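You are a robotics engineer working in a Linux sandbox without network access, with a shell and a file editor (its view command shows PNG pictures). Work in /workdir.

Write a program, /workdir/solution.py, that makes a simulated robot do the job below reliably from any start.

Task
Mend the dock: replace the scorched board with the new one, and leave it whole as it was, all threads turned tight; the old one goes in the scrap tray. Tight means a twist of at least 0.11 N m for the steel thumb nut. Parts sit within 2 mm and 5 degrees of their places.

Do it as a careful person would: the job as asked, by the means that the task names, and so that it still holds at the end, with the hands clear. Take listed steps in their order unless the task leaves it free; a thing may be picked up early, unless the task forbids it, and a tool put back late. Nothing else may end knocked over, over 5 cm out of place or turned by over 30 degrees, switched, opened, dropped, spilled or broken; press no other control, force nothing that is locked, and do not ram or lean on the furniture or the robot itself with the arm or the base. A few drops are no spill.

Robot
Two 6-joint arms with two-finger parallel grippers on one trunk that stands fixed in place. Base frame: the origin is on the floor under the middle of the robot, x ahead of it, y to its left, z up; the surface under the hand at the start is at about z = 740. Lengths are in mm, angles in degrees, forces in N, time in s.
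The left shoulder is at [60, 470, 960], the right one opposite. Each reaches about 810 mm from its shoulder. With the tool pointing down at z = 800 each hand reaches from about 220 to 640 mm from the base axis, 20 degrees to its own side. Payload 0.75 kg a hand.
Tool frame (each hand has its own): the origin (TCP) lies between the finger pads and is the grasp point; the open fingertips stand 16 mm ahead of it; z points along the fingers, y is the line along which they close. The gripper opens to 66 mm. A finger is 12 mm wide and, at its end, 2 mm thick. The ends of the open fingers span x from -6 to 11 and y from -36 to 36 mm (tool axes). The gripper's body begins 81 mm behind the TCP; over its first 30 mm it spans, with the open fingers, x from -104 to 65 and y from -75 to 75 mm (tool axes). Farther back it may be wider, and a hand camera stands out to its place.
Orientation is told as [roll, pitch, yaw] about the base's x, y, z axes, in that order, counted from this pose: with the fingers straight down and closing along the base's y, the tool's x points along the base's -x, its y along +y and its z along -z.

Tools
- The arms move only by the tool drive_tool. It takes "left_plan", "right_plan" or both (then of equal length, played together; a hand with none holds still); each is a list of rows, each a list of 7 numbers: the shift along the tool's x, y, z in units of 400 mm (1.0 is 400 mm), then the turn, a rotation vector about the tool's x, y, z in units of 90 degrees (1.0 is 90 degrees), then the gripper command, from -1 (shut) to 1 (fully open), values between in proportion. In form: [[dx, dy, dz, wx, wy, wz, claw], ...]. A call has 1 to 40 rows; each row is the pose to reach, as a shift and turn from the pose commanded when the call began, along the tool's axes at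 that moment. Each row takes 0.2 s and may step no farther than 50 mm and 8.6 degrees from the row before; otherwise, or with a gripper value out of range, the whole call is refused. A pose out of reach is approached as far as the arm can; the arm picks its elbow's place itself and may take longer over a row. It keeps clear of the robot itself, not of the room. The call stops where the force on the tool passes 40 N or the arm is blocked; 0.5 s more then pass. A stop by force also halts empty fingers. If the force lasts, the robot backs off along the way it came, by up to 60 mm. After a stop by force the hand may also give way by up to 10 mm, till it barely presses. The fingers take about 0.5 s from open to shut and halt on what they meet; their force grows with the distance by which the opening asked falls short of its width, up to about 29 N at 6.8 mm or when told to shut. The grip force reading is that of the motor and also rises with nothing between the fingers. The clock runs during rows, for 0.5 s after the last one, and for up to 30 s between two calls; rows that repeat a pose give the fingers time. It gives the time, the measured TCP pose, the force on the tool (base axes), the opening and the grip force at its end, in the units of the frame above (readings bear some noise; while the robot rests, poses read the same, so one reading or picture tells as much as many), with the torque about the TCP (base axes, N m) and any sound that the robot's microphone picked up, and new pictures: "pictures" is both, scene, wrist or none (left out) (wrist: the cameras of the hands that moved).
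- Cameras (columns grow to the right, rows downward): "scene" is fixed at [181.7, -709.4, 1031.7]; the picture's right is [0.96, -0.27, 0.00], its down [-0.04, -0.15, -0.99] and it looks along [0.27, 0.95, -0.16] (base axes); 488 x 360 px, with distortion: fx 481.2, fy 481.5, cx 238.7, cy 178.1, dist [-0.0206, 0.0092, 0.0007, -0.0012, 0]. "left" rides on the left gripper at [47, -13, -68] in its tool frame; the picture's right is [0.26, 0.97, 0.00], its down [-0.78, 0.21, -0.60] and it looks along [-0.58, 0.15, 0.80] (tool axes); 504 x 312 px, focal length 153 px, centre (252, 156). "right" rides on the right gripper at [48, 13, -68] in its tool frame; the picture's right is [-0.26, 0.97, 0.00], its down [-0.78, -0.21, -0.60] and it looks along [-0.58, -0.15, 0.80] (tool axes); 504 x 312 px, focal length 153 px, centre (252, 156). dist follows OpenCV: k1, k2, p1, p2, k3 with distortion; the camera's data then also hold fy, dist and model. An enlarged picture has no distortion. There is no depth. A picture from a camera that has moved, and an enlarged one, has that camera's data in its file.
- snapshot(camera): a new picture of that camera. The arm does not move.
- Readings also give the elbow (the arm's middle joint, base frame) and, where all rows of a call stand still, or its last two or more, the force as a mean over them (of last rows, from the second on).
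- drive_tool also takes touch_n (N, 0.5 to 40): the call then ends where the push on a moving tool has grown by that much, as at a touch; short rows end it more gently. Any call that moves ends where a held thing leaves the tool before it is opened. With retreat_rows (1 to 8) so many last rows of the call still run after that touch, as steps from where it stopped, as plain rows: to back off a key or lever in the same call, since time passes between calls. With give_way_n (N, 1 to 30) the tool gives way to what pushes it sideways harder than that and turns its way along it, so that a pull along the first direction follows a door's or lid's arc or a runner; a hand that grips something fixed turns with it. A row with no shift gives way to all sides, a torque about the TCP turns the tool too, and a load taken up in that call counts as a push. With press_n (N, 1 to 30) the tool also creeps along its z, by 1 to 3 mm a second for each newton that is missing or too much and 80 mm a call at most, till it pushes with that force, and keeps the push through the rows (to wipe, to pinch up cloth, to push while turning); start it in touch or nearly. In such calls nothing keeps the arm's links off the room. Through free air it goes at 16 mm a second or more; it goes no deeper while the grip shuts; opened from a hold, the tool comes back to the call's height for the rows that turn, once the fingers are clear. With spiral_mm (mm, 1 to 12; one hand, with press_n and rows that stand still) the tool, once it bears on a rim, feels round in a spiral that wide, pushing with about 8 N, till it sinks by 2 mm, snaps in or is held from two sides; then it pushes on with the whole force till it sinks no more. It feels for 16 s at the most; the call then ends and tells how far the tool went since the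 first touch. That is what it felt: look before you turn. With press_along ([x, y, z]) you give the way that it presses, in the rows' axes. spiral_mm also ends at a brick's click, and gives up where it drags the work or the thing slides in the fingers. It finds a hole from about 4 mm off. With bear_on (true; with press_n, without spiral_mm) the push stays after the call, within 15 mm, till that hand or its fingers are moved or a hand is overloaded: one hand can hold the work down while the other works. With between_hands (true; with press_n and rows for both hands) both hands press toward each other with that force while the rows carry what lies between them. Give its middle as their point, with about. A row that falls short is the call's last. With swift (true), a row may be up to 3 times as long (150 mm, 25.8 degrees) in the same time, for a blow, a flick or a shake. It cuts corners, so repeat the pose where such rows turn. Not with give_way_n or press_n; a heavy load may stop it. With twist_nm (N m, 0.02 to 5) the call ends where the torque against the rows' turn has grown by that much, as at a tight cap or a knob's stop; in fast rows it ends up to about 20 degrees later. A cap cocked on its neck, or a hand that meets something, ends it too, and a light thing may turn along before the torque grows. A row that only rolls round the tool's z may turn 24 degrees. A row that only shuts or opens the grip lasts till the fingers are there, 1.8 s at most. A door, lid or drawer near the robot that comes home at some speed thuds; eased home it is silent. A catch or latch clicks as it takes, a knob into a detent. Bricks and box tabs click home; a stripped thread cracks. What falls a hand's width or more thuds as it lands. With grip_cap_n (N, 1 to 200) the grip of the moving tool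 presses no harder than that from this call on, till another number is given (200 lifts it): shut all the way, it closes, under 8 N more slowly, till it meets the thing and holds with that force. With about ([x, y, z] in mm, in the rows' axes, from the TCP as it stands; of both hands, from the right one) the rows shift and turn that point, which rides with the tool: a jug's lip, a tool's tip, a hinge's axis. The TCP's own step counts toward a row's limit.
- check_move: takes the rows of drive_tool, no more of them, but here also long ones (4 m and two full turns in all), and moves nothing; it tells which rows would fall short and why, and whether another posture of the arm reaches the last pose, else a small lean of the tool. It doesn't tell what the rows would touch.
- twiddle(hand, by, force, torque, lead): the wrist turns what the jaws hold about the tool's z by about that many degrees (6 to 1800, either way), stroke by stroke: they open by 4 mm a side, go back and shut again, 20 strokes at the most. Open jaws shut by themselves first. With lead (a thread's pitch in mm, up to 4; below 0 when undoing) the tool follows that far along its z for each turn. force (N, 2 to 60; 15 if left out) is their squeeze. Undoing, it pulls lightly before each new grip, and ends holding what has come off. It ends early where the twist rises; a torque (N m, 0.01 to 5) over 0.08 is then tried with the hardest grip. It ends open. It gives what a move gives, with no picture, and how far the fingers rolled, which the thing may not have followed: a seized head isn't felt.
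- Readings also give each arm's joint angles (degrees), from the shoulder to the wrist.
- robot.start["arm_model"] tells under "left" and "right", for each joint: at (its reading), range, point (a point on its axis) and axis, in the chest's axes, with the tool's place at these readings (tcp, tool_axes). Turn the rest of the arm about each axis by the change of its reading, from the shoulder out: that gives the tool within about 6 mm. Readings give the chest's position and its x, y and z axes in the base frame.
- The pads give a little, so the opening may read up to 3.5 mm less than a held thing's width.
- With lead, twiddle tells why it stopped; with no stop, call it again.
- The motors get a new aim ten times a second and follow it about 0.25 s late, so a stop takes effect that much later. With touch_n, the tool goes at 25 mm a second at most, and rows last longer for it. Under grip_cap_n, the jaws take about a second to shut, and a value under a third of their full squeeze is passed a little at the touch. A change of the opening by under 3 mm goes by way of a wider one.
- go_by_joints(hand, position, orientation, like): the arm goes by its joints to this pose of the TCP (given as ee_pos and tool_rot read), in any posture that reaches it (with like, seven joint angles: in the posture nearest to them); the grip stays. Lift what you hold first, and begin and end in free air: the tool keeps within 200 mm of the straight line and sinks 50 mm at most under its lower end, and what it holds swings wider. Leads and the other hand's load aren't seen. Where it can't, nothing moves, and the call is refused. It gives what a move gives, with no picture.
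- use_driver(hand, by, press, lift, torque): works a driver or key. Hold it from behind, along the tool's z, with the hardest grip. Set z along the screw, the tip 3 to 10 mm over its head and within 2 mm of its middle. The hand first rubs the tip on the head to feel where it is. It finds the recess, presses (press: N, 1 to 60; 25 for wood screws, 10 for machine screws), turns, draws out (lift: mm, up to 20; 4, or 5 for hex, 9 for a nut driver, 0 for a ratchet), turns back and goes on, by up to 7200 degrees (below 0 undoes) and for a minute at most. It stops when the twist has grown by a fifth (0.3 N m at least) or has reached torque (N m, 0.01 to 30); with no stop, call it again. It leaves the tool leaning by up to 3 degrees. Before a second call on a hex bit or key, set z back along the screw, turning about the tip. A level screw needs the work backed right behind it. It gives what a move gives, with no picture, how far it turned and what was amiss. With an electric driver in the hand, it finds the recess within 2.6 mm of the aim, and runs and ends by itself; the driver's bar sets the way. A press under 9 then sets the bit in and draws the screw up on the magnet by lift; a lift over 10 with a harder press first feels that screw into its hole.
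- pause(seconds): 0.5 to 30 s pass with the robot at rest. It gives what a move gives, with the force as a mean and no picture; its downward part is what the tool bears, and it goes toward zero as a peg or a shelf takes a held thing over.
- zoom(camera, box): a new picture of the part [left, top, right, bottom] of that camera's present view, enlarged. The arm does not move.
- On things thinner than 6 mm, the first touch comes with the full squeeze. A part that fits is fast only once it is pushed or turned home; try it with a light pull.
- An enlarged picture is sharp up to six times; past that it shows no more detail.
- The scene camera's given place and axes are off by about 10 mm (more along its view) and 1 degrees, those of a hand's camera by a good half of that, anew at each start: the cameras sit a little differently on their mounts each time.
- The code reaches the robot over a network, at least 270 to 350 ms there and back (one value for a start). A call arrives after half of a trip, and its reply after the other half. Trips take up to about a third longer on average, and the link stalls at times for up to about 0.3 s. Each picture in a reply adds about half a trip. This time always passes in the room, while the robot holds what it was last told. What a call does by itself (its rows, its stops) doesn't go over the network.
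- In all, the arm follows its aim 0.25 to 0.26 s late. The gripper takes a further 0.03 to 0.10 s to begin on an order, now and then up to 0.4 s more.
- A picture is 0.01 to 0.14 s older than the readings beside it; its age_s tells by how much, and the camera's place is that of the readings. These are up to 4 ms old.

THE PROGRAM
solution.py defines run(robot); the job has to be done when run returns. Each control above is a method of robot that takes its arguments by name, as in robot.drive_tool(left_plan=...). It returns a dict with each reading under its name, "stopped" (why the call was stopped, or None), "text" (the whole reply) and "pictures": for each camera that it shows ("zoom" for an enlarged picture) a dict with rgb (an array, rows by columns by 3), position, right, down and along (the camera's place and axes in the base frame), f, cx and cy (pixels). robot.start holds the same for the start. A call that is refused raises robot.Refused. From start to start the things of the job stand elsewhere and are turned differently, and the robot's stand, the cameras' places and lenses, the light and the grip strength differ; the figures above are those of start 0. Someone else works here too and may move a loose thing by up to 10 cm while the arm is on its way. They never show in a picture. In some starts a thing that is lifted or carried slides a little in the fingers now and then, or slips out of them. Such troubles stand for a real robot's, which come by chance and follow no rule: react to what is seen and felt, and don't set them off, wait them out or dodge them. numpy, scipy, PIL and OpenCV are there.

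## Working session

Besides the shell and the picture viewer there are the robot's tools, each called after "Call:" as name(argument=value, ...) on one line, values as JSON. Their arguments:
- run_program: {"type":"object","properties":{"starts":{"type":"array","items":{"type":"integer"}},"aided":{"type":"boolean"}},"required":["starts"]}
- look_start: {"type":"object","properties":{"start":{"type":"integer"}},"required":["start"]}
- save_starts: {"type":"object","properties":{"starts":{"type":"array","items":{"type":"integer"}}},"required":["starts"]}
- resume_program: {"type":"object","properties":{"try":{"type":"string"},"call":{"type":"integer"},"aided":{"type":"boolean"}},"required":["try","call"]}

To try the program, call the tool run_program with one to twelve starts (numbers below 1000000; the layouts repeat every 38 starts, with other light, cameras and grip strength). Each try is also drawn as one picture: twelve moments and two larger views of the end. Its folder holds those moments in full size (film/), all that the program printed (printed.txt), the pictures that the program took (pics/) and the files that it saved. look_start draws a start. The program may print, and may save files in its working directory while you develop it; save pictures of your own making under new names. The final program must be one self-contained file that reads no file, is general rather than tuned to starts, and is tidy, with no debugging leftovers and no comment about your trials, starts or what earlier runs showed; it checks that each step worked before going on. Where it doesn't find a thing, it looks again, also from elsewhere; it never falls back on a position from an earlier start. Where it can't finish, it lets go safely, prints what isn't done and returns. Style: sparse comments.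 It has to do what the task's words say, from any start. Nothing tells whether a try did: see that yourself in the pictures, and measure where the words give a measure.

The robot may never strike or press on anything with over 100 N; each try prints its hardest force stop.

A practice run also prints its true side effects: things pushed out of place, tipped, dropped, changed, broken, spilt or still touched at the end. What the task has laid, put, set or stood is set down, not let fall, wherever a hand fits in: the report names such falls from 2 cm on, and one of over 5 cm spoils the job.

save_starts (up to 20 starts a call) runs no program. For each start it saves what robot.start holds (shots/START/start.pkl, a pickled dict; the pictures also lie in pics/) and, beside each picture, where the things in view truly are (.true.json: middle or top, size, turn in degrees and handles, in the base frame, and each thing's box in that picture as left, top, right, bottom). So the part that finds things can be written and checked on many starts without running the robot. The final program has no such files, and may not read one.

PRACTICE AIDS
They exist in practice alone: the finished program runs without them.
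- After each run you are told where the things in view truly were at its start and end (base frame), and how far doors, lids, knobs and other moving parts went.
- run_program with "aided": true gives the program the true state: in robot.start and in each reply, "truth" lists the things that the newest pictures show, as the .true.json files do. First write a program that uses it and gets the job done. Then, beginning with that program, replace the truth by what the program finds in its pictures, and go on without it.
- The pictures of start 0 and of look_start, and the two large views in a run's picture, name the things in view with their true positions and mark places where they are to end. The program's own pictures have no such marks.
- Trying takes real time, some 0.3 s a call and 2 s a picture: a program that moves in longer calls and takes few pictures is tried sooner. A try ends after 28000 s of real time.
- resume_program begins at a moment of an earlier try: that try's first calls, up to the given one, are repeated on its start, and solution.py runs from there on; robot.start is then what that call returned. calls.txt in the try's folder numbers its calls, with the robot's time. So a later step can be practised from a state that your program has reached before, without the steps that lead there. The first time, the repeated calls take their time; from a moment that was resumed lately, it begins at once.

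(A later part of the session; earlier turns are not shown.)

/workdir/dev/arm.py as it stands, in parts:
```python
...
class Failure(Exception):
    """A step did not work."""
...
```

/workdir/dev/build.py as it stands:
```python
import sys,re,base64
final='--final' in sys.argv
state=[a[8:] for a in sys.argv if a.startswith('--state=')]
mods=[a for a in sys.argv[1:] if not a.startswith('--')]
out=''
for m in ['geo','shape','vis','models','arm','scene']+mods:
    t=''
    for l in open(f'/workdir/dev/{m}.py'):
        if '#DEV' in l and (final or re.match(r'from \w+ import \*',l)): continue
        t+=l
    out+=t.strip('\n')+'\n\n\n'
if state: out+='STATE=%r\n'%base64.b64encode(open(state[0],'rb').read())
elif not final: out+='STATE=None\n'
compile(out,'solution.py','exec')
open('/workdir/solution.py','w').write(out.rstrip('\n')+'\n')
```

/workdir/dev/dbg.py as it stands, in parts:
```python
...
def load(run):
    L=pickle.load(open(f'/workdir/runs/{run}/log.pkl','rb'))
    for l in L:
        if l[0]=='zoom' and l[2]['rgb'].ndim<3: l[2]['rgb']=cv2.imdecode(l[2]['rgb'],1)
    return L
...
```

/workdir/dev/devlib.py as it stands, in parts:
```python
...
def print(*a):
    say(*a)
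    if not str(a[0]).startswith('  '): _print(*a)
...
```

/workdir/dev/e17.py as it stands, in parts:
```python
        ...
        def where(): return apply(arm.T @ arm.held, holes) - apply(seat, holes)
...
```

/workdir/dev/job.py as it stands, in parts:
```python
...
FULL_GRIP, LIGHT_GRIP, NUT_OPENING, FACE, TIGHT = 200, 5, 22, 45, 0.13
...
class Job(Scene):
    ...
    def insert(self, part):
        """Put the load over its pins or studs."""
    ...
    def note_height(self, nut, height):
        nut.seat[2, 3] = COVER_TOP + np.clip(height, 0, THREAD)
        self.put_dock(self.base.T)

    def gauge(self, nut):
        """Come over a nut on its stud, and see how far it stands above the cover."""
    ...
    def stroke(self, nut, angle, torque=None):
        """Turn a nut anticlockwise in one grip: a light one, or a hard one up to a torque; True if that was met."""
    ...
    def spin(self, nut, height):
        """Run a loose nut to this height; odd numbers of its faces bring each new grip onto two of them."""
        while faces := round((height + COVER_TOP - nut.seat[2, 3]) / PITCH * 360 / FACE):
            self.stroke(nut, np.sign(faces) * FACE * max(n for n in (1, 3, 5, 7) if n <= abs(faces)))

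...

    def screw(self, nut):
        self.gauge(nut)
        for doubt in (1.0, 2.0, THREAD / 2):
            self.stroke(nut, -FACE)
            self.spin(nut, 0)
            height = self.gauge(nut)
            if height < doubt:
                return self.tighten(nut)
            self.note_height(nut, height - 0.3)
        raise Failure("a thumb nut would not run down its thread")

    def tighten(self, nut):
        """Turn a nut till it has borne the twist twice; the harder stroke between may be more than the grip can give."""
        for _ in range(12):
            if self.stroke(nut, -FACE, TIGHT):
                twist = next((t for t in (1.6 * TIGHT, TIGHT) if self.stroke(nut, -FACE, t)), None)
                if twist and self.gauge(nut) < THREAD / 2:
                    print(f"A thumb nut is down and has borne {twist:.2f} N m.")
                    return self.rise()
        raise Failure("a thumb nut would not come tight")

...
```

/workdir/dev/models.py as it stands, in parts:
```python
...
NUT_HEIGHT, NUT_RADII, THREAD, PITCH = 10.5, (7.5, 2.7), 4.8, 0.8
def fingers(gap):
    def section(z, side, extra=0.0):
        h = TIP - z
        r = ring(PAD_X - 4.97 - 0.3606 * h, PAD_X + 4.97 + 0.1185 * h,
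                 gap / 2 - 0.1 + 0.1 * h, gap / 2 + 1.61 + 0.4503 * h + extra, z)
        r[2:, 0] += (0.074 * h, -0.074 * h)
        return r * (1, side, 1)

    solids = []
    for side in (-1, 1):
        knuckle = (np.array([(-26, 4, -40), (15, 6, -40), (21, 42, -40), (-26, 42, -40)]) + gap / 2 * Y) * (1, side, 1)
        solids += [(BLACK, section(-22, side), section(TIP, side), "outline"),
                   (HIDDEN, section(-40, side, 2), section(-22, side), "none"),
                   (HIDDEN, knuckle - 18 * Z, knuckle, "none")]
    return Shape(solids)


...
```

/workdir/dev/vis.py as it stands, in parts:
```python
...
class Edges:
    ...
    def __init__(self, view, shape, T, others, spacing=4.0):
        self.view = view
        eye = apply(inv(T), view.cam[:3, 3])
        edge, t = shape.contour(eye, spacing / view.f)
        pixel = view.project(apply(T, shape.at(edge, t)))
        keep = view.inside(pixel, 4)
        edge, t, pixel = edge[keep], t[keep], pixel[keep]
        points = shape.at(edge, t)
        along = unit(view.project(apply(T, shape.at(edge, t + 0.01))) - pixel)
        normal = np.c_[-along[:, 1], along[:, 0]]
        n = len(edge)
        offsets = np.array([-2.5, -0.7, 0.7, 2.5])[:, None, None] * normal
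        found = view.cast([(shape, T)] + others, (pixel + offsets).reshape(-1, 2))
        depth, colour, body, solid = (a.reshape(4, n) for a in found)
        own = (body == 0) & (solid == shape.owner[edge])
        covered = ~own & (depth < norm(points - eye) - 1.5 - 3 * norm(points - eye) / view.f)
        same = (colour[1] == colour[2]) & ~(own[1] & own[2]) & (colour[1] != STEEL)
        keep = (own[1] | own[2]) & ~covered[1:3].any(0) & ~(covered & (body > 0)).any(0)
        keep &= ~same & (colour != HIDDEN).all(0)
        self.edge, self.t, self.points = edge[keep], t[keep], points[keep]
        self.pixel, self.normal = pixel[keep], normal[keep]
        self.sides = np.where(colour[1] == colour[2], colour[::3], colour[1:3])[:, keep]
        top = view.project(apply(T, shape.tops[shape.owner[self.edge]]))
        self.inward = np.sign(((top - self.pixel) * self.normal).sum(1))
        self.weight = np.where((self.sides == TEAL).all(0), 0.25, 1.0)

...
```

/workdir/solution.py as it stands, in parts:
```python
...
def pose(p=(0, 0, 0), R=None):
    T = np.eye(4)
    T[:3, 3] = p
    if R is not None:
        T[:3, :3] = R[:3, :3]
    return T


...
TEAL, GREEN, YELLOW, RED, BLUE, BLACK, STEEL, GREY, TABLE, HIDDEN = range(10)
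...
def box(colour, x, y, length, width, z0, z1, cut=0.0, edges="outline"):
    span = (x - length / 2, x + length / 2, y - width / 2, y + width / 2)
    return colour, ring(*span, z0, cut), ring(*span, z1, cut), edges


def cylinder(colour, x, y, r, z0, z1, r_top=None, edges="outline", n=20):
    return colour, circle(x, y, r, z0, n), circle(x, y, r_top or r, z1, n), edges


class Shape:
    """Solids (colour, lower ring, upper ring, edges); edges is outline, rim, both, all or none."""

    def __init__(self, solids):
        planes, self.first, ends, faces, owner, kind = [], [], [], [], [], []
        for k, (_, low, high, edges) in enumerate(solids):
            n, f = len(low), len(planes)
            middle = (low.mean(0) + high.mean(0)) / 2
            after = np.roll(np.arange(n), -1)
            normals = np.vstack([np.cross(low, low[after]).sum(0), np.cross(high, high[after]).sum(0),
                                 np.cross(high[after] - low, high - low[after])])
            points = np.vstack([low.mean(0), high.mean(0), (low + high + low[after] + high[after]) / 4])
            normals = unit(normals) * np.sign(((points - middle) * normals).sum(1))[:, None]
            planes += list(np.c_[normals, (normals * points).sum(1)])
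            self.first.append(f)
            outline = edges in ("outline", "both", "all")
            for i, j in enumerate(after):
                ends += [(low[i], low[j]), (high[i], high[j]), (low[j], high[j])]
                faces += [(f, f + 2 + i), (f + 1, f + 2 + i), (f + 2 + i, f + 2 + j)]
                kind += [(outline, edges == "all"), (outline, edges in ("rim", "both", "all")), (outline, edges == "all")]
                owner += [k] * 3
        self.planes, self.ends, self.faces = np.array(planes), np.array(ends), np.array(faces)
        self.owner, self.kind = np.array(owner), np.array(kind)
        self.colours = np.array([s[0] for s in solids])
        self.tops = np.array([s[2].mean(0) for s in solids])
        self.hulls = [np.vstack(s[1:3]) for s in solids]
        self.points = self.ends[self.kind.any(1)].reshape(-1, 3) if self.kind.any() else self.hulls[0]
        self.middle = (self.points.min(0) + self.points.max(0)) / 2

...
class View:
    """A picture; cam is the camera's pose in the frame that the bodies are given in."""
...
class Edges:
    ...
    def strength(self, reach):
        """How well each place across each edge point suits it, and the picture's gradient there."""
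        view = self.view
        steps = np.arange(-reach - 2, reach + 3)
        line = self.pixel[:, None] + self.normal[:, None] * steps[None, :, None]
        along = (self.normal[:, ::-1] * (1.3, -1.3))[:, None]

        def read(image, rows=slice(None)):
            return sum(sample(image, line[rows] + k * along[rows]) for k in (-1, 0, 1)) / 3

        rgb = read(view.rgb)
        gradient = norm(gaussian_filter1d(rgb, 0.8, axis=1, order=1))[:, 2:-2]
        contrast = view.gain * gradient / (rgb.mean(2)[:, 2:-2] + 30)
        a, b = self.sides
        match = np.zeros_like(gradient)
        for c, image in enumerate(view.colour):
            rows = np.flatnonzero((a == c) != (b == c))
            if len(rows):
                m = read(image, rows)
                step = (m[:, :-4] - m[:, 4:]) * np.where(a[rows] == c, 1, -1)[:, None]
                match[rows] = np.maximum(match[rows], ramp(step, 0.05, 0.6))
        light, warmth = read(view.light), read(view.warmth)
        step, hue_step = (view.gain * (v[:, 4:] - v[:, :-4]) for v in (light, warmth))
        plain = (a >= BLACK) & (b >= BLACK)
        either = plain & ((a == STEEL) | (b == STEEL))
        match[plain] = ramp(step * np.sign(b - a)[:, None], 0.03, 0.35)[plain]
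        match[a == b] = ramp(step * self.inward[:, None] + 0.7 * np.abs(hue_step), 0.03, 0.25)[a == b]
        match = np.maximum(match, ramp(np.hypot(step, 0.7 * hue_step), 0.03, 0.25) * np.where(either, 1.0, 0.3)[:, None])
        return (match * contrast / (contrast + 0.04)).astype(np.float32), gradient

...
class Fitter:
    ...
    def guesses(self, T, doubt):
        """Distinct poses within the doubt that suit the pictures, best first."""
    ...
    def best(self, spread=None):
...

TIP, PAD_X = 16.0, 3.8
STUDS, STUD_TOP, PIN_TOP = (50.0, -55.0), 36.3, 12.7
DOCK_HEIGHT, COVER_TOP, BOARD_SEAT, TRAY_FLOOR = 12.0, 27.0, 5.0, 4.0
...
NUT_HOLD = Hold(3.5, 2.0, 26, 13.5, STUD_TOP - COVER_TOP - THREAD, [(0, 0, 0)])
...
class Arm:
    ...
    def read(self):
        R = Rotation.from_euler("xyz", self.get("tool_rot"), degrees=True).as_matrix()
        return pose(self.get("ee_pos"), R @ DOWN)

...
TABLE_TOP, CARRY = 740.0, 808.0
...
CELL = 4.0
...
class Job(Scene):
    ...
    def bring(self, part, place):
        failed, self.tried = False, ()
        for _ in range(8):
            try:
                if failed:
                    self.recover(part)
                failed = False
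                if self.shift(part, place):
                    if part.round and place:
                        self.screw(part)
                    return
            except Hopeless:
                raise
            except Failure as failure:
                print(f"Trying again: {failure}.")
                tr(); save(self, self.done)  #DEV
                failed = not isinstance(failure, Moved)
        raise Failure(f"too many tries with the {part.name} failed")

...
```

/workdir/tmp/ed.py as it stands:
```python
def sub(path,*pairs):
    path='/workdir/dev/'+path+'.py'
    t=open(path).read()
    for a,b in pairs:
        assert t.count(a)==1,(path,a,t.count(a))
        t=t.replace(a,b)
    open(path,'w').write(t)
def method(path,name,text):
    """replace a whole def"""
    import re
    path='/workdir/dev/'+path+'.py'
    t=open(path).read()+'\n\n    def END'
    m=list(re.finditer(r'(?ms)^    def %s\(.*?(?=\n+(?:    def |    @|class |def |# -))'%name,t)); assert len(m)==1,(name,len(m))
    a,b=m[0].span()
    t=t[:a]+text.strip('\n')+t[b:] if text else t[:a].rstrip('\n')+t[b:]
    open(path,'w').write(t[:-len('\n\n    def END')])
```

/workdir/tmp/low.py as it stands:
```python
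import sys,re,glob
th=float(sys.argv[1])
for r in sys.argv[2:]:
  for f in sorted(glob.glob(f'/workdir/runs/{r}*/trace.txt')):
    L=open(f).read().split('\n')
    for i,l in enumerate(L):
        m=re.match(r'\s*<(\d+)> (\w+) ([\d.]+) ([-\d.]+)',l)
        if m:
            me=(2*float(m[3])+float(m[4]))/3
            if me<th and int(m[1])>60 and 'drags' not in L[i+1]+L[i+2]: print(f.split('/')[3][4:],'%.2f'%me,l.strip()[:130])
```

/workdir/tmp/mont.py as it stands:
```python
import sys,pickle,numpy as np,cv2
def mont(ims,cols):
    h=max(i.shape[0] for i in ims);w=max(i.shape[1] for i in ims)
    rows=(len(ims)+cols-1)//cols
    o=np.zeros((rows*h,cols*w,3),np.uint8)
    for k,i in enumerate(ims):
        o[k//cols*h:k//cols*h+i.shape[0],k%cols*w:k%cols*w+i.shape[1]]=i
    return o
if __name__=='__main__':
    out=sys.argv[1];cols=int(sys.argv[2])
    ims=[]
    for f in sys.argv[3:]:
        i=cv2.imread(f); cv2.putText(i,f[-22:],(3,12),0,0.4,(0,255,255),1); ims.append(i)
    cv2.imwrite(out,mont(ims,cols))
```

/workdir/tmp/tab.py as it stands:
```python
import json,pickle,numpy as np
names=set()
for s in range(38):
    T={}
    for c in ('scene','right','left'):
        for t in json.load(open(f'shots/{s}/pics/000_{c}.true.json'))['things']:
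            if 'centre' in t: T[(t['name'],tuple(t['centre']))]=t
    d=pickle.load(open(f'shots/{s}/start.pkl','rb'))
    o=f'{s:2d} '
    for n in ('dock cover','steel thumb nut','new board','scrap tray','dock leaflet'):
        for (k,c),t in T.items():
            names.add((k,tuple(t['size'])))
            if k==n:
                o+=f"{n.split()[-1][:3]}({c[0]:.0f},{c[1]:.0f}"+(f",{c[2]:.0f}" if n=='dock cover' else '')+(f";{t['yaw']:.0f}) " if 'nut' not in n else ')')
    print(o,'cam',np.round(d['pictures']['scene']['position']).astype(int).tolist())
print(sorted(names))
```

View /workdir/tmp/b.png

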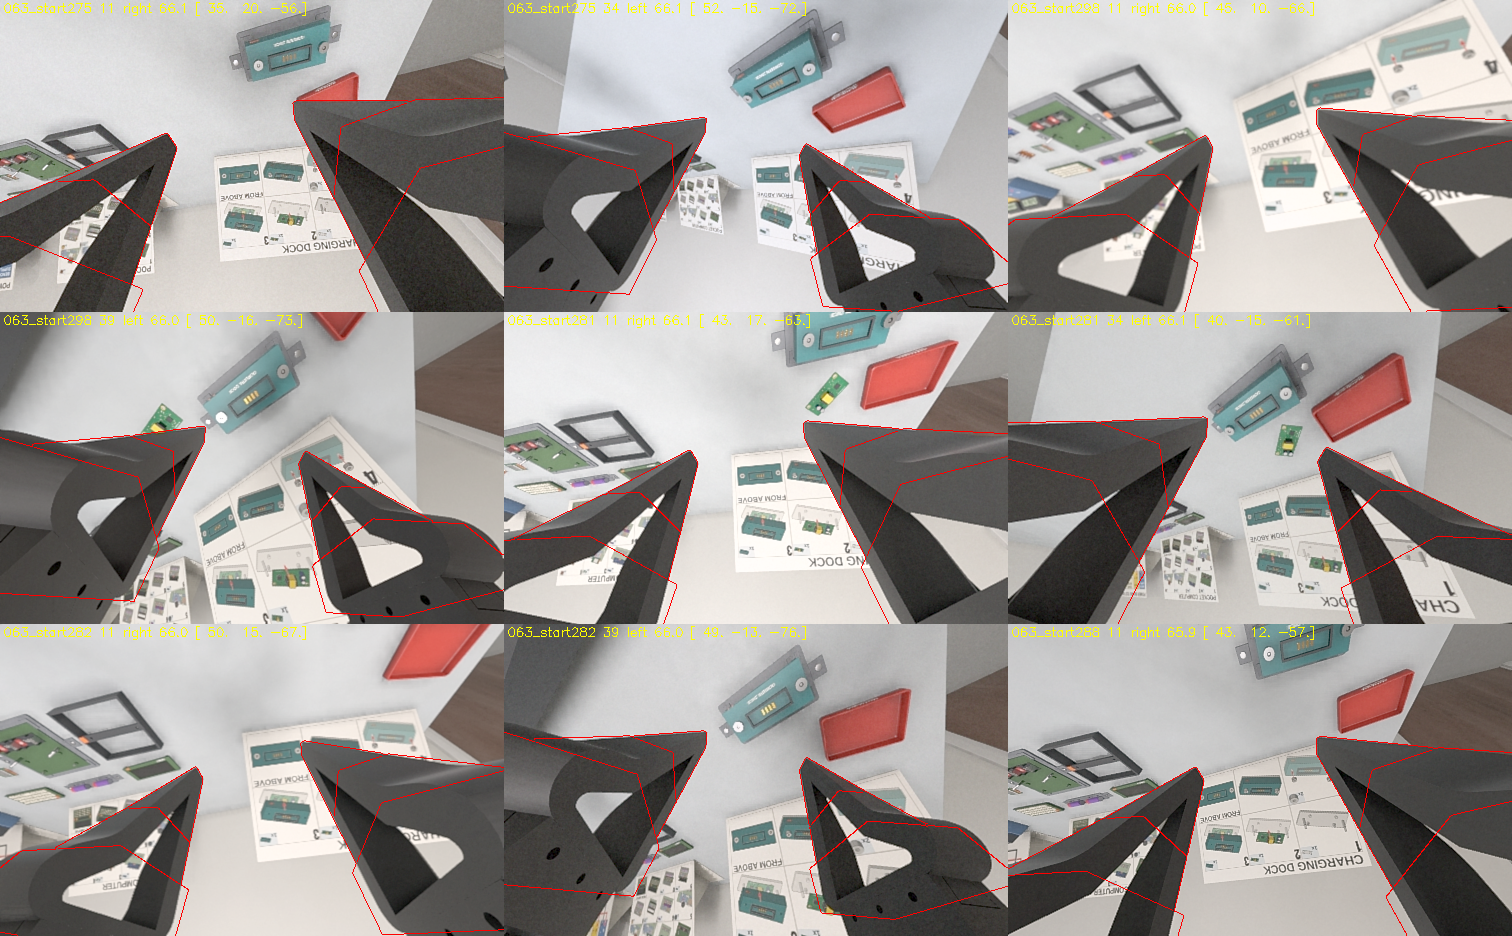

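View /workdir/tmp/a.png

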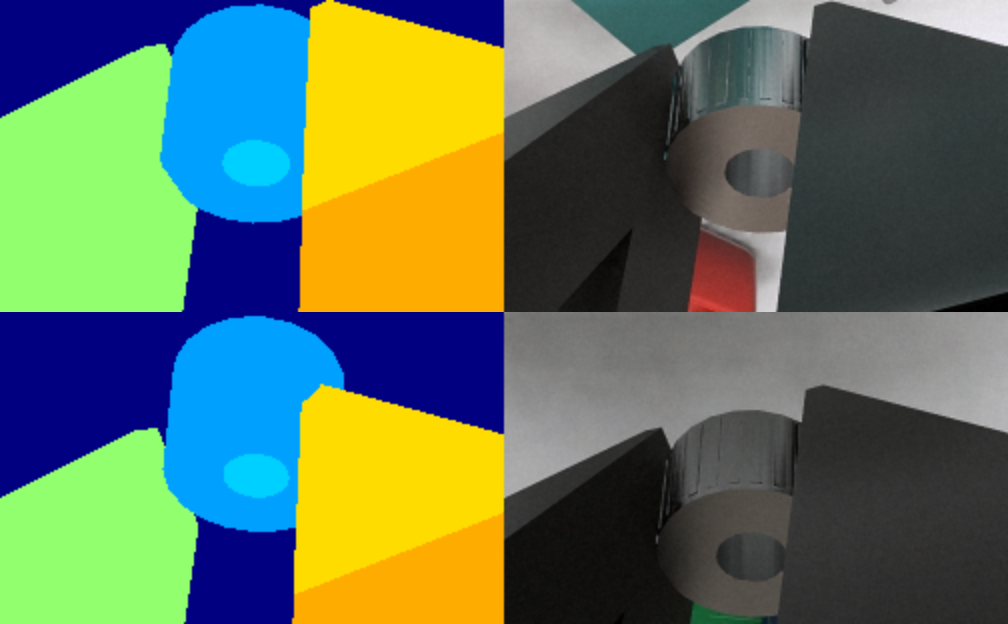

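```bash
cd /workdir/tmp; python3 - <<'E'
from ed import *
sub('models',("""        knuckle = (np.array([(-26, 4, -40), (15, 6, -40), (21, 42, -40), (-26, 42, -40)]) + gap / 2 * Y) * (1, side, 1)
""","""        knuckle = np.array([(x, side * (gap / 2 + y), -40) for x, y in ((-26, 4), (15, 6), (24, 22), (24, 42), (-26, 42))])
"""))
method('job','screw','''
    def screw(self, nut):
        self.gauge(nut)
        for _ in range(3):
            self.stroke(nut, -FACE)
            self.spin(nut, 0)
            height = self.gauge(nut)
            if height < THREAD / 2:
                return self.tighten(nut)
            self.note_height(nut, height - 1)
        raise Failure("a thumb nut would not run down its thread")
''')
sub('job',("""        for _ in range(12):
            if self.stroke(nut, -FACE, TIGHT):""","""        for _ in range(30):
            if self.stroke(nut, -FACE, TIGHT):"""))
E
cd ..; cat tmp/tt.py; python3 tmp/tt.py 063_start266 063_start268 063_start275 063_start281 063_start282 063_start288 | cut -c1-400; python3 tmp/low.py 0.75 063
```

```text
import sys,re
for r in sys.argv[1:]:
    L=open(f'/workdir/runs/{r}/trace.txt').read().split('\n'); print('==',r)
    out=[]
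    for i,l in enumerate(L):
        l=l.strip()
        if l.startswith('stroke') or l.startswith('gauge'):
            t=re.findall(r'ste\(([^)]*)\)',L[i+1])
            k=i-1
            while not L[k].strip().startswith('['): k-=1
            p=L[k].split()
            t=[x for x in t if abs(float(x.split()[1])-float(p[4]))<20 and abs(float(x.split()[0])-float(p[3][1:]))<20]
            t=t[0].split(' ',2)[2] if t else '?'
            if l.startswith('gauge'):
                out.append('G '+t)
                if len(out)>2 and '-45' in out[-2]: print(' | '.join(out))
                out=['G '+t]
            else: out.append(l.split()[1]+' '+t+(' TW' if 'torque' in L[k] else ' Tz'+re.search(r'Tz (\S+)',L[k])[1])+' g'+re.search(r'gap (\S+)',L[k])[1])
== 063_start266
G 784;-48,0 | -45 784;-74,0 TW g12.9 | -45 784;-81,0 TW g12.9 | G 784;-81,0
G 784;-28,0 | -45 784;-54,0 TW g12.9 | -45 784;-64,0 TW g12.9 | G 784;-64,0
== 063_start268
G 789;-135,0 | 45 789;-90,0 Tz-0.01 g13.4 | 45 789;-45,0 Tz0.01 g13.4 | G 789;-45,0
G 784;-43,0 | -45 784;-60,0 TW g12.8 | -45 784;-75,0 TW g12.8 | G 784;-75,0
G 784;-36,0 | -45 785;-58,0 TW g12.8 | -45 785;-70,1 TW g12.8 | G 784;-70,0
== 063_start275
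G 784;3,0 | -45 785;-33,0 TW g12.9 | -45 784;-40,0 Tz0.13 g12.9 | -45 784;-41,0 TW g12.9 | G 784;-41,0
G 784;-46,0 | -45 784;-69,0 TW g12.9 | -45 784;-77,0 TW g12.9 | G 784;-77,0
== 063_start281
G 784;-47,0 | -45 784;-66,0 TW g12.8 | -45 784;-78,0 TW g12.8 | G 784;-78,0
G 784;-36,0 | -45 784;-61,0 TW g13.0 | -45 784;-74,0 TW g13.0 | G 784;-74,0
== 063_start282
G 784;-36,0 | -45 784;-61,0 TW g12.9 | -45 784;-75,0 TW g12.9 | G 784;-75,0
G 784;-47,0 | -45 785;-70,0 TW g12.9 | -45 785;-81,0 TW g12.9 | G 784;-81,0
== 063_start288
G 784;-32,0 | -45 784;-56,0 Tz0.07 g13.9 | -45 785;-58,0 TW g12.9 | -45 785;-62,0 Tz0.12 g13.9 | -45 784;-62,0 TW g13.1 | G 784;-62,0
G 784;-43,0 | -45 784;-63,0 TW g13.1 | -45 784;-70,0 Tz0.11 g13.9 | -45 784;-71,0 TW g13.1 | G 784;-71,0
start268 0.71 <434> BASE 0.78 0.56 at (427.4 48.4 751.7) -90.8 tilt 0.0 moved (1.0 1.1 -0.3) (-0.0 -0.0 -0.1)
start275 0.00 <309> NUT 0.00 0.00 at (481.0 -1.1 807.1) 48.1 tilt 0.1 moved (0.0 0.0 0.0) (0.0 0.0 0.0)
start275 0.75 <310> NUT 0.76 0.72 at (478.5 -3.0 801.3) 48.1 tilt 6.2 moved (-2.5 -2.1 -6.1) (-4.5 4.4 0.0)
start275 0.62 <316> NUT 0.64 0.59 at (310.9 -62.8 764.7) 58.5 tilt 0.3 moved (0.3 0.1 -0.1) (0.1 -0.1 0.0)
start275 0.58 <317> NUT 0.61 0.51 at (311.4 -61.7 763.1) 58.5 tilt 0.2 moved (0.8 1.3 -1.5) (0.1 0.4 -0.0)
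start275 0.67 <318> NUT 0.68 0.64 at (312.0 -61.6 763.5) 58.5 tilt 2.9 moved (1.4 1.5 -1.0) (2.4 -1.8 0.0)
start275 0.50 <334> NUT 0.50 0.50 at (311.8 -61.6 739.9) 58.3 tilt 0.0 moved (0.1 -0.3 -0.1) (0.0 -0.0 -0.0)
start275 0.62 <335> NUT 0.69 0.49 at (313.9 -57.4 742.2) 58.3 tilt 0.0 moved (2.2 3.9 2.2) (0.0 -0.0 -0.0)
start275 0.54 <502> NUT 0.54 0.53 at (315.2 -59.5 740.3) 58.3 tilt 0.0 moved (0.4 0.2 0.3) (0.0 -0.0 0.0)
start288 0.62 <322> NUT 0.62 0.61 at (340.1 -337.2 739.7) 25.4 tilt 0.0 moved (-2.6 -1.8 -0.3) (-0.0 0.0 0.0)
start288 0.68 <390> OLD_BOARD 0.72 0.61 at (572.4 89.7 767.7) -80.5 tilt 0.7 moved (0.1 -1.0 -0.5) (-0.2 -0.5 0.1)
start290 0.73 <428> BASE 0.76 0.68 at (383.3 140.6 752.6) -90.7 tilt 0.0 moved (1.6 1.8 0.6) (0.0 -0.0 0.0)
start290 0.72 <628> NUT 0.75 0.67 at (277.4 162.6 739.7) -55.1 tilt 0.0 moved (0.8 0.5 -0.3) (-0.0 0.0 0.0)
start291 0.71 <373> BASE 0.83 0.48 at (428.0 51.8 752.6) -89.3 tilt 0.3 moved (-0.1 1.1 0.6) (-0.3 -0.1 -0.2)
start291 0.74 <436> BASE 0.82 0.59 at (427.4 47.4 751.7) -90.5 tilt 0.0 moved (0.3 0.2 -0.3) (-0.0 0.0 -0.1)
start293 0.02 <404> NEW_BOARD 0.03 0.00 at (324.4 -59.2 740.2) -67.6 tilt 0.0 moved (-10.9 -4.6 0.2) (-0.0 0.0 -0.5)
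start293 0.09 <405> NEW_BOARD 0.09 0.09 at (300.3 -75.0 737.9) -61.5 tilt 0.2 moved (-35.0 -20.5 -2.1) (0.0 0.2 5.6)
start298 0.69 <191> NUT 0.72 0.63 at (356.9 -177.2 739.8) 44.5 tilt 0.0 moved (-0.0 -0.4 -0.2) (-0.0 0.0 -0.0)
start298 0.74 <408> NEW_BOARD 0.76 0.69 at (340.4 -77.8 741.4) 97.6 tilt 0.6 moved (3.1 -3.7 1.4) (0.2 0.5 -1.4)
start298 0.73 <409> NEW_BOARD 0.76 0.68 at (340.3 -77.9 741.5) 97.6 tilt 0.7 moved (3.0 -3.7 1.5) (0.2 0.6 -1.4)
start301 0.74 <473> BASE 0.88 0.47 at (486.8 45.0 752.3) -90.1 tilt 0.1 moved (-0.7 -0.4 0.3) (0.1 0.0 -0.0)
start303 0.61 <396> OLD_BOARD 0.67 0.48 at (460.3 87.5 741.9) 21.9 tilt 0.2 moved (0.1 -0.7 -2.1) (-0.2 0.1 0.2)
```

```bash
cd /workdir; for r in runs/063* runs/057*; do echo -n "$(basename $r) "; (grep TRUE $r/trace.txt | grep "ste(.*ste(" | head -1;  grep TRUE $r/trace.txt | tail -1) | grep -o "ste([^)]*)\|bas([^)]*)" | tr '\n' ' '; echo; done; ls runs/063_start275; python3 - <<'E'
import sys; sys.path.insert(0,'/workdir/dev')
from dbg import *
L=load('063_start275')
for l in L[::-1]:
    if l[0]=='zoom' and l[3]['truth']:
        for t in l[3]['truth']: print(t)
        break
E
```

```text
063_start266 ste(380 100 784;-90,0) ste(380 -5 784;-90,0) bas(380 45 766;-90,0) ste(381 101 784;-81,0) ste(380 -4 784;-64,0) bas(380 46 766;-90,0) 
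063_start268 ste(430 100 784;-90,0) ste(430 -5 784;-90,0) bas(430 45 766;-90,0) ste(430 100 784;-75,0) ste(429 -5 784;-70,0) bas(430 45 766;-90,0) 
063_start275 ste(480 0 784;-90,0) ste(480 -105 784;-90,0) bas(480 -55 766;-90,0) ste(481 0 784;-42,0) ste(480 -105 784;-77,0) bas(480 -55 766;-91,0) 
063_start281 ste(430 50 784;-90,0) ste(430 -55 784;-90,0) bas(430 -5 766;-90,0) ste(431 50 784;-77,0) ste(430 -55 784;-74,0) bas(430 -5 766;-91,0) 
063_start282 ste(380 150 784;-90,0) ste(380 45 784;-90,0) bas(380 95 766;-90,0) ste(380 150 784;-75,0) ste(380 45 784;-81,0) bas(380 95 766;-90,0) 
063_start288 ste(430 0 784;-90,0) ste(430 -105 784;-90,0) bas(430 -55 766;-90,0) ste(431 0 784;-62,0) ste(430 -105 784;-71,0) bas(430 -55 766;-91,0) 
063_start290 ste(380 200 784;-90,0) ste(380 95 784;-90,0) bas(380 145 766;-90,0) ste(381 200 784;-71,0) ste(379 95 784;-80,0) bas(380 145 766;-91,0) 
063_start291 ste(430 100 784;-90,0) ste(430 -5 784;-90,0) bas(430 45 766;-90,0) ste(431 100 784;-75,0) ste(429 -5 784;-80,0) bas(430 45 766;-91,0) 
063_start293 ste(380 200 784;-90,0) ste(380 95 784;-90,0) bas(380 145 766;-90,0) ste(380 200 784;-70,0) ste(380 95 784;-78,0) bas(380 145 766;-90,0) 
063_start298 ste(380 150 784;-90,0) ste(380 45 784;-90,0) bas(380 95 766;-90,0) ste(380 150 784;-74,0) ste(380 45 784;-60,0) bas(380 95 766;-90,0) 
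063_start301 ste(480 100 784;-90,0) ste(480 -5 784;-90,0) bas(480 45 766;-90,0) ste(481 100 784;-86,0) ste(480 -5 784;-70,0) bas(480 45 766;-91,0) 
063_start303 ste(430 0 784;-90,0) ste(430 -105 784;-90,0) bas(430 -55 766;-90,0) ste(430 0 784;-83,0) ste(430 -105 784;-72,0) bas(430 -55 766;-90,0) 
057_start194 ste(430 150 784;-90,0) ste(430 45 784;-90,0) bas(430 95 766;-90,0) ste(431 150 784;-69,0) ste(429 45 784;-79,0) bas(430 95 766;-91,0) 
057_start196 ste(430 100 784;-90,0) ste(430 -5 784;-90,0) bas(430 45 766;-90,0) ste(431 100 784;-132,0) ste(429 -5 784;-68,0) bas(430 45 766;-91,0) 
057_start208 ste(430 150 784;-90,0) ste(430 45 784;-90,0) bas(430 95 766;-90,0) ste(431 150 784;-67,0) ste(430 45 784;-80,0) bas(430 95 766;-91,0) 
057_start210 ste(430 100 784;-90,0) ste(430 -5 784;-90,0) bas(430 45 766;-90,0) ste(430 101 784;-78,0) ste(430 -4 784;-102,0) bas(430 46 766;-90,0) 
057_start211 ste(480 150 784;-90,0) ste(480 45 784;-90,0) bas(480 95 766;-90,0) ste(481 150 784;-80,0) ste(480 45 784;-76,0) bas(480 95 766;-91,0) 
057_start213 ste(380 150 784;-90,0) ste(380 45 784;-90,0) bas(380 95 766;-90,0) ste(381 150 784;-72,0) ste(380 45 784;-82,0) bas(380 95 766;-90,0) 
057_start215 ste(430 100 784;-90,0) ste(430 -5 784;-90,0) bas(430 45 766;-90,0) ste(377 204 745;-41,0) ste(392 -115 745;-43,0) bas(430 46 766;-90,0) 
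057_start217 ste(380 200 784;-90,0) ste(380 95 784;-90,0) bas(380 145 766;-90,0) ste(380 200 784;-87,0) ste(379 95 784;-84,0) bas(380 145 766;-91,0) 
057_start218 ste(480 150 784;-90,0) ste(480 45 784;-90,0) bas(480 95 766;-90,0) ste(481 150 784;-70,0) ste(480 45 784;-75,0) bas(480 95 766;-91,0) 
057_start219 ste(430 150 784;-90,0) ste(430 45 784;-90,0) bas(430 95 766;-90,0) ste(431 150 784;-66,0) ste(429 45 784;-29,0) bas(430 95 766;-91,0) 
057_start220 ste(430 150 784;-90,0) ste(430 45 784;-90,0) bas(430 95 766;-90,0) ste(431 150 784;-70,0) ste(429 45 784;-79,0) bas(430 95 766;-91,0) 
057_start221 ste(480 100 784;-90,0) ste(480 -5 784;-90,0) bas(480 45 766;-90,0) ste(480 100 784;-74,0) ste(479 -5 784;-71,0) bas(480 45 766;-90,0) 
calls.txt
film
film.png
log.pkl
pics
printed.txt
solution.py
state_185.pkl
state_335.pkl
state_372.pkl
state_415.pkl
state_454.pkl
state_495.pkl
state_50.pkl
state_652.pkl
state_800.pkl
trace.txt
{'name': 'new board', 'centre': [480.0, -56.0, 765.0], 'size': [82.0, 42.0, 15.0], 'yaw': -91.0, 'tilt': 0, 'foot_top_z': [757.0, 772.0]}
{'name': 'dock cover', 'centre': [479.0, -56.0, 768.0], 'size': [130.0, 56.0, 33.0], 'yaw': -91.0, 'tilt': 0, 'foot_top_z': [752.0, 785.0]}
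{'name': 'steel thumb nut', 'centre': [481.0, 0.0, 784.0], 'size': [15.0, 15.0, 11.0], 'yaw': -42.0, 'tilt': 0, 'foot_top_z': [779.0, 790.0]}
{'name': 'steel thumb nut', 'centre': [480.0, -105.0, 784.0], 'size': [15.0, 15.0, 11.0], 'yaw': -77.0, 'tilt': 0, 'foot_top_z': [779.0, 790.0]}
{'name': 'scrap tray', 'top': [610.0, 37.0, 744.0], 'size': [119.0, 79.0], 'yaw': -77.0}
{'name': 'dock base', 'centre': [480.0, -55.0, 766.0], 'size': [130.0, 56.0, 43.0], 'yaw': -91.0, 'tilt': 0, 'foot_top_z': [745.0, 788.0]}
{'name': 'scrap tray', 'centre': [610.0, 37.0, 750.0], 'size': [125.0, 85.0, 20.0], 'yaw': -77.0, 'tilt': 0, 'foot_top_z': [740.0, 760.0]}
{'name': 'dock leaflet', 'centre': [840.0, -95.0, 873.0], 'size': [420.0, 193.0, 265.0], 'yaw': -97.0, 'tilt': 0, 'foot_top_z': [740.0, 1005.0]}
```

```bash
cd /workdir/dev; python3 build.py job --final; wc ../solution.py; awk 'length>120{n++} length>125{m++} length>130{print FNR": "length} END{print n,m}' ../solution.py; awk 'length>120' ../solution.py; python3 -m pyflakes ../solution.py 2>&1 | head; cd ..; python3 tmp/tab.py
```

```text
 1735 10225 84476 ../solution.py
1334: 132
13 3
                kind += [(outline, edges == "all"), (outline, edges in ("rim", "both", "all")), (outline, edges == "all")]
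        match = np.maximum(match, ramp(np.hypot(step, 0.7 * hue_step), 0.03, 0.25) * np.where(either, 1.0, 0.3)[:, None])
            for T in self.guesses(best.T, self.doubt / 2)[:4] if start is None else self.guesses(start, self.doubt / 3)[:1]:
        knuckle = np.array([(x, side * (gap / 2 + y), -40) for x, y in ((-26, 4), (15, 6), (24, 22), (24, 42), (-26, 42))])
        solids += [box(BLACK, -2.5, 4.05 + k * 10.5, 70, 3, 27, 32.9), box(BLACK, -2.5 + k * 33.5, 4.05, 3, 24, 27, 32.9)]
        solids += [cylinder(YELLOW, x, 15, 3.67, 1.6, 1.62, edges="rim"), cylinder(STEEL, x, 15, 2.35, 1.6, 1.64, edges="rim")]
        solids += [cylinder(BLUE, -24, y, 4.5, 1.6, 12.3, edges="none"), cylinder(STEEL, -24, y, 3.85, 12.3, 12.4, edges="rim")]
        return View(picture, self.T @ self.mount, self.tint, 2 if detail > 4.5 and np.ptp(points, axis=0).max() < 30 else 1)
CELLS = np.stack(np.meshgrid(np.arange(150, 750, CELL), np.arange(-400, 460, CELL), TABLE_TOP, indexing="ij"), -1)[:, :, 0]
        self.nuts = [Part("thumb nut", NUT, None, (15, 15, NUT_HEIGHT), 5, pose((x, 0, COVER_TOP)), NUT_HOLD) for x in STUDS]
        """Slide a part away from the trunk till the open hand has room at it, with shut fingers in its frame or behind its coil."""
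        """Look once more at the pins or the stud that the load is about to go over; True if they were where expected."""
        """Turn a nut till it has borne the twist twice; the harder stroke between may be more than the grip can give."""
python3.13: No module named pyflakes
 0 cov(380,45,768;-90) nut(380,100)nut(380,-5)boa(465,-90;-156) tra(405,204;13) lea(655,-64;-95)  cam [182, -709, 1032]
 1 cov(480,95,768;-90) nut(480,150)nut(480,45)boa(372,216;71) tra(596,243;-88)  cam [185, -651, 1105]
 2 cov(430,45,768;-90) nut(430,100)nut(430,-5)boa(284,-54;-167) tra(546,79;-99)  cam [153, -771, 1089]
 3 cov(380,145,768;-90) nut(380,200)nut(380,95)boa(263,157;141) tra(495,259;-103) lea(689,88;-98)  cam [277, 788, 1360]
 4 cov(430,95,768;-90) nut(430,150)nut(430,45)boa(394,-52;132) tra(563,113;-104)  cam [271, -626, 1356]
 5 cov(480,95,768;-90) nut(480,150)nut(480,45)boa(377,-83;175) tra(364,91;27) lea(682,42;-105)  cam [283, 678, 1356]
 6 cov(430,45,768;-90) nut(430,100)nut(430,-5)boa(472,-142;161) tra(563,112;-87)  cam [366, 614, 1347]
 7 cov(380,145,768;-90) nut(380,200)nut(380,95)boa(270,201;179) tra(504,95;-94) lea(725,117;-104)  cam [10, 760, 1351]
 8 cov(480,-55,768;-90) nut(480,0)nut(480,-105)boa(326,-202;126) tra(348,66;-174)  cam [199, 677, 1080]
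 9 cov(480,-55,768;-90) nut(480,0)nut(480,-105)boa(320,12;143) tra(609,37;-77)  cam [283, -147, 1729]
10 cov(380,95,768;-90) nut(380,150)nut(380,45)boa(310,-87;-117) tra(513,102;-84)  cam [260, 826, 1060]
11 cov(430,-55,768;-90) nut(430,0)nut(430,-105)boa(278,-44;141) tra(528,39;-79)  cam [-166, 497, 1228]
12 cov(430,95,768;-90) nut(430,150)nut(430,45)boa(262,31;17) tra(548,214;-82) lea(776,56;-106)  cam [-136, -468, 1225]
13 cov(430,145,768;-90) nut(430,200)nut(430,95)boa(307,154;118) tra(541,277;-68)  cam [-41, 829, 1149]
14 cov(430,95,768;-90) nut(430,150)nut(430,45)boa(277,155;169) tra(537,181;-85)  cam [121, 341, 1701]
15 cov(430,-5,768;-90) nut(430,50)nut(430,-55)boa(540,-2;139) tra(531,131;-84)  cam [137, 591, 1314]
16 cov(380,95,768;-90) nut(380,150)nut(380,45)boa(287,233;-87) tra(501,213;-101) lea(697,39;-97)  cam [22, 715, 1321]
17 cov(430,-5,768;-90) nut(430,50)nut(430,-55)boa(330,-146;-2) tra(307,32;-103) lea(635,-71;-81)  cam [-237, 492, 1164]
18 cov(430,95,768;-90) nut(430,150)nut(430,45)boa(294,60;27) tra(580,149;-106)  cam [-190, -458, 1125]
19 cov(530,95,768;-90) nut(530,150)nut(530,45)boa(470,-49;99) tra(403,148;-130)  cam [249, 791, 1094]
20 cov(430,45,768;-90) nut(430,100)nut(430,-5)boa(280,61;120) tra(561,200;-90)  cam [210, 67, 1717]
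21 cov(480,95,768;-90) nut(480,150)nut(480,45)boa(380,70;-63) tra(530,233;-11)  cam [5, 782, 1138]
22 cov(430,-55,768;-90) nut(430,0)nut(430,-105)boa(344,-220;-118) tra(573,86;-81)  cam [162, 702, 1070]
23 cov(380,95,768;-90) nut(380,150)nut(380,45)boa(334,-82;-73) tra(505,134;-99) lea(705,15;-98)  cam [288, 730, 1338]
24 cov(380,145,768;-90) nut(380,200)nut(380,95)boa(309,288;-7) tra(485,299;-89) lea(694,32;-102)  cam [324, 1008, 1042]
25 cov(430,45,768;-90) nut(430,100)nut(430,-5)boa(279,-122;178) tra(549,170;-88) lea(736,-2;-98)  cam [382, 800, 1164]
26 cov(380,45,768;-90) nut(380,100)nut(380,-5)boa(287,184;105) tra(495,158;-84) lea(677,36;-85)  cam [198, -700, 1051]
27 cov(380,145,768;-90) nut(380,200)nut(380,95)boa(336,-56;-68) tra(397,295;153) lea(670,139;-88)  cam [258, -608, 1033]
28 cov(480,95,768;-90) nut(480,150)nut(480,45)boa(370,-113;-116) tra(588,205;-86)  cam [287, 823, 1064]
29 cov(430,95,768;-90) nut(430,150)nut(430,45)boa(466,-72;69) tra(536,231;-76) lea(727,74;-96)  cam [164, 724, 1214]
30 cov(430,95,768;-90) nut(430,150)nut(430,45)boa(298,9;144) tra(578,234;-76)  cam [169, 916, 1106]
31 cov(480,45,768;-90) nut(480,100)nut(480,-5)boa(359,-12;113) tra(589,198;-85)  cam [-196, -413, 1035]
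32 cov(380,95,768;-90) nut(380,150)nut(380,45)boa(338,-74;99) tra(328,252;-158) lea(622,3;-82)  cam [310, -696, 1055]
33 cov(380,145,768;-90) nut(380,200)nut(380,95)boa(282,-4;-21) tra(492,271;-73) lea(691,11;-82)  cam [-3, 806, 1227]
34 cov(480,45,768;-90) nut(480,100)nut(480,-5)boa(384,-70;88) tra(612,166;-94)  cam [169, -567, 1304]
35 cov(480,45,768;-90) nut(480,100)nut(480,-5)boa(332,-1;29) tra(358,168;-53)  cam [383, -688, 1242]
36 cov(330,95,768;-90) nut(330,150)nut(330,45)boa(316,-125;-168) tra(439,197;-76) lea(657,48;-79)  cam [338, -726, 1040]
37 cov(430,-55,768;-90) nut(430,0)nut(430,-105)boa(494,-192;-104) tra(461,90;23)  cam [419, -708, 1369]
[('dock base', (130.0, 56.0, 43.0)), ('dock cover', (130.0, 56.0, 33.0)), ('dock leaflet', (420.0, 193.0, 265.0)), ('middle frame', (150.0, 128.0, 23.0)), ('new board', (82.0, 42.0, 15.0)), ('scrap tray', (125.0, 85.0, 20.0)), ('steel thumb nut', (15.0, 15.0, 11.0))]
```

```bash
cd /workdir/tmp; grep -n '"both"\|"all"' ../dev/{models,vis,arm,scene,job}.py; python3 - <<'E'
from ed import *
sub('shape',('''edges is outline, rim, both, all or none."""''','''the edges to fit are its outline, its upper rim or none."""'''),
('''            outline = edges in ("outline", "both", "all")
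''','''            outline = edges == "outline"
'''),
('''[(outline, edges == "all"), (outline, edges in ("rim", "both", "all")), (outline, edges == "all")]''','''[(outline, False), (outline, edges == "rim"), (outline, False)]'''))
sub('vis',('''        either = plain & ((a == STEEL) | (b == STEEL))
''','''        either_way = np.where(plain & ((a == STEEL) | (b == STEEL)), 1.0, 0.3)
'''),('''np.where(either, 1.0, 0.3)[:, None])''','''either_way[:, None])'''),
('''            for T in self.guesses(best.T, self.doubt / 2)[:4] if start is None else self.guesses(start, self.doubt / 3)[:1]:
''','''            near, part, count = (best.T, 2, 4) if start is None else (start, 3, 1)
            for T in self.guesses(near, self.doubt / part)[:count]:
'''))
sub('models',('''        knuckle = np.array([(x, side * (gap / 2 + y), -40) for x, y in ((-26, 4), (15, 6), (24, 22), (24, 42), (-26, 42))])
''','''        knuckle = np.array([(x, side * (gap / 2 + y), -40) for x, y in KNUCKLE])
'''),('''TIP, PAD_X = 16.0, 3.8
''','''TIP, PAD_X, KNUCKLE = 16.0, 3.8, ((-26, 4), (15, 6), (24, 22), (24, 42), (-26, 42))
'''),
('''70, 3, 27, 32.9), box(''','''70, 3, 27, 32.9),
                   box('''),
('''1.62, edges="rim"), cylinder(''','''1.62, edges="rim"),
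                   cylinder('''),
('''12.3, edges="none"), cylinder(''','''12.3, edges="none"),
                   cylinder('''))
sub('arm',('''        return View(picture, self.T @ self.mount, self.tint, 2 if detail > 4.5 and np.ptp(points, axis=0).max() < 30 else 1)
''','''        shrink = 2 if detail > 4.5 and np.ptp(points, axis=0).max() < 30 else 1
        return View(picture, self.T @ self.mount, self.tint, shrink)
'''))
sub('scene',('''CELLS = np.stack(np.meshgrid(np.arange(150, 750, CELL), np.arange(-400, 460, CELL), TABLE_TOP, indexing="ij"), -1)[:, :, 0]
''','''CELLS = np.array([[(x, y, TABLE_TOP) for y in np.arange(-400, 460, CELL)] for x in np.arange(150, 750, CELL)])
'''),('''pose((x, 0, COVER_TOP)), NUT_HOLD) for x in STUDS]''','''pose((x, 0, COVER_TOP)), NUT_HOLD)
                     for x in STUDS]'''))
sub('job',('''"""Slide a part away from the trunk till the open hand has room at it, with shut fingers in its frame or behind its coil."""''','''"""Slide a part away from the trunk, with shut fingers in its frame or behind its coil."""'''),
('''"""Look once more at the pins or the stud that the load is about to go over; True if they were where expected."""''','''"""Look once more at the pins or the stud that the load is to go over; True if they were where expected."""'''),
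('''"""Turn a nut till it has borne the twist twice; the harder stroke between may be more than the grip can give."""''','''"""Turn a nut till it has borne the twist twice; the harder stroke may be more than the grip can give."""'''),
('''    except Failure as failure:
        print(f"Stopped''','''    except Exception as failure:
        print(f"Stopped'''))
E
cd ../dev; python3 build.py job --final; awk 'length>120' ../solution.py; python3 - <<'E'
import ast,re,collections
t=open('/workdir/solution.py').read(); tree=ast.parse(t)
names=collections.Counter(re.findall(r'[A-Za-z_]\w*',t))
for n in ast.walk(tree):
    if isinstance(n,(ast.FunctionDef,ast.ClassDef)) and names[n.name]<2: print('unused def',n.name)
    if isinstance(n,ast.Name) and isinstance(n.ctx,ast.Store) and names[n.id]<2: print('unused',n.id,n.lineno)
    if isinstance(n,ast.Attribute) and isinstance(n.ctx,ast.Store) and len(re.findall(r'\.'+n.attr+r'\b',t))<2: print('unused attr',n.attr,n.lineno)
for f in ast.walk(tree):
    if isinstance(f,ast.FunctionDef):
        st={n.id for n in ast.walk(f) if isinstance(n,ast.Name) and isinstance(n.ctx,ast.Store)}|{a.arg for a in f.args.args}
        ld={n.id for n in ast.walk(f) if isinstance(n,ast.Name) and isinstance(n.ctx,ast.Load)}
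        if st-ld-{'_','self'}: print(f.name,st-ld-{'_','self'})
E
python3 build.py devlib job devrun
```

```text
unused attr t 289
```

```bash
cd /workdir/tmp; python3 - <<'E'
from ed import *
sub('vis',('''        self.edge, self.t, self.points = edge[keep], t[keep], points[keep]
        self.pixel, self.normal = pixel[keep], normal[keep]
''','''        self.points, self.pixel, self.normal = points[keep], pixel[keep], normal[keep]
'''),('shape.owner[self.edge]','shape.owner[edge[keep]]'))
E
cd ../dev; python3 build.py devlib job devrun
```

```text
(no output)
```

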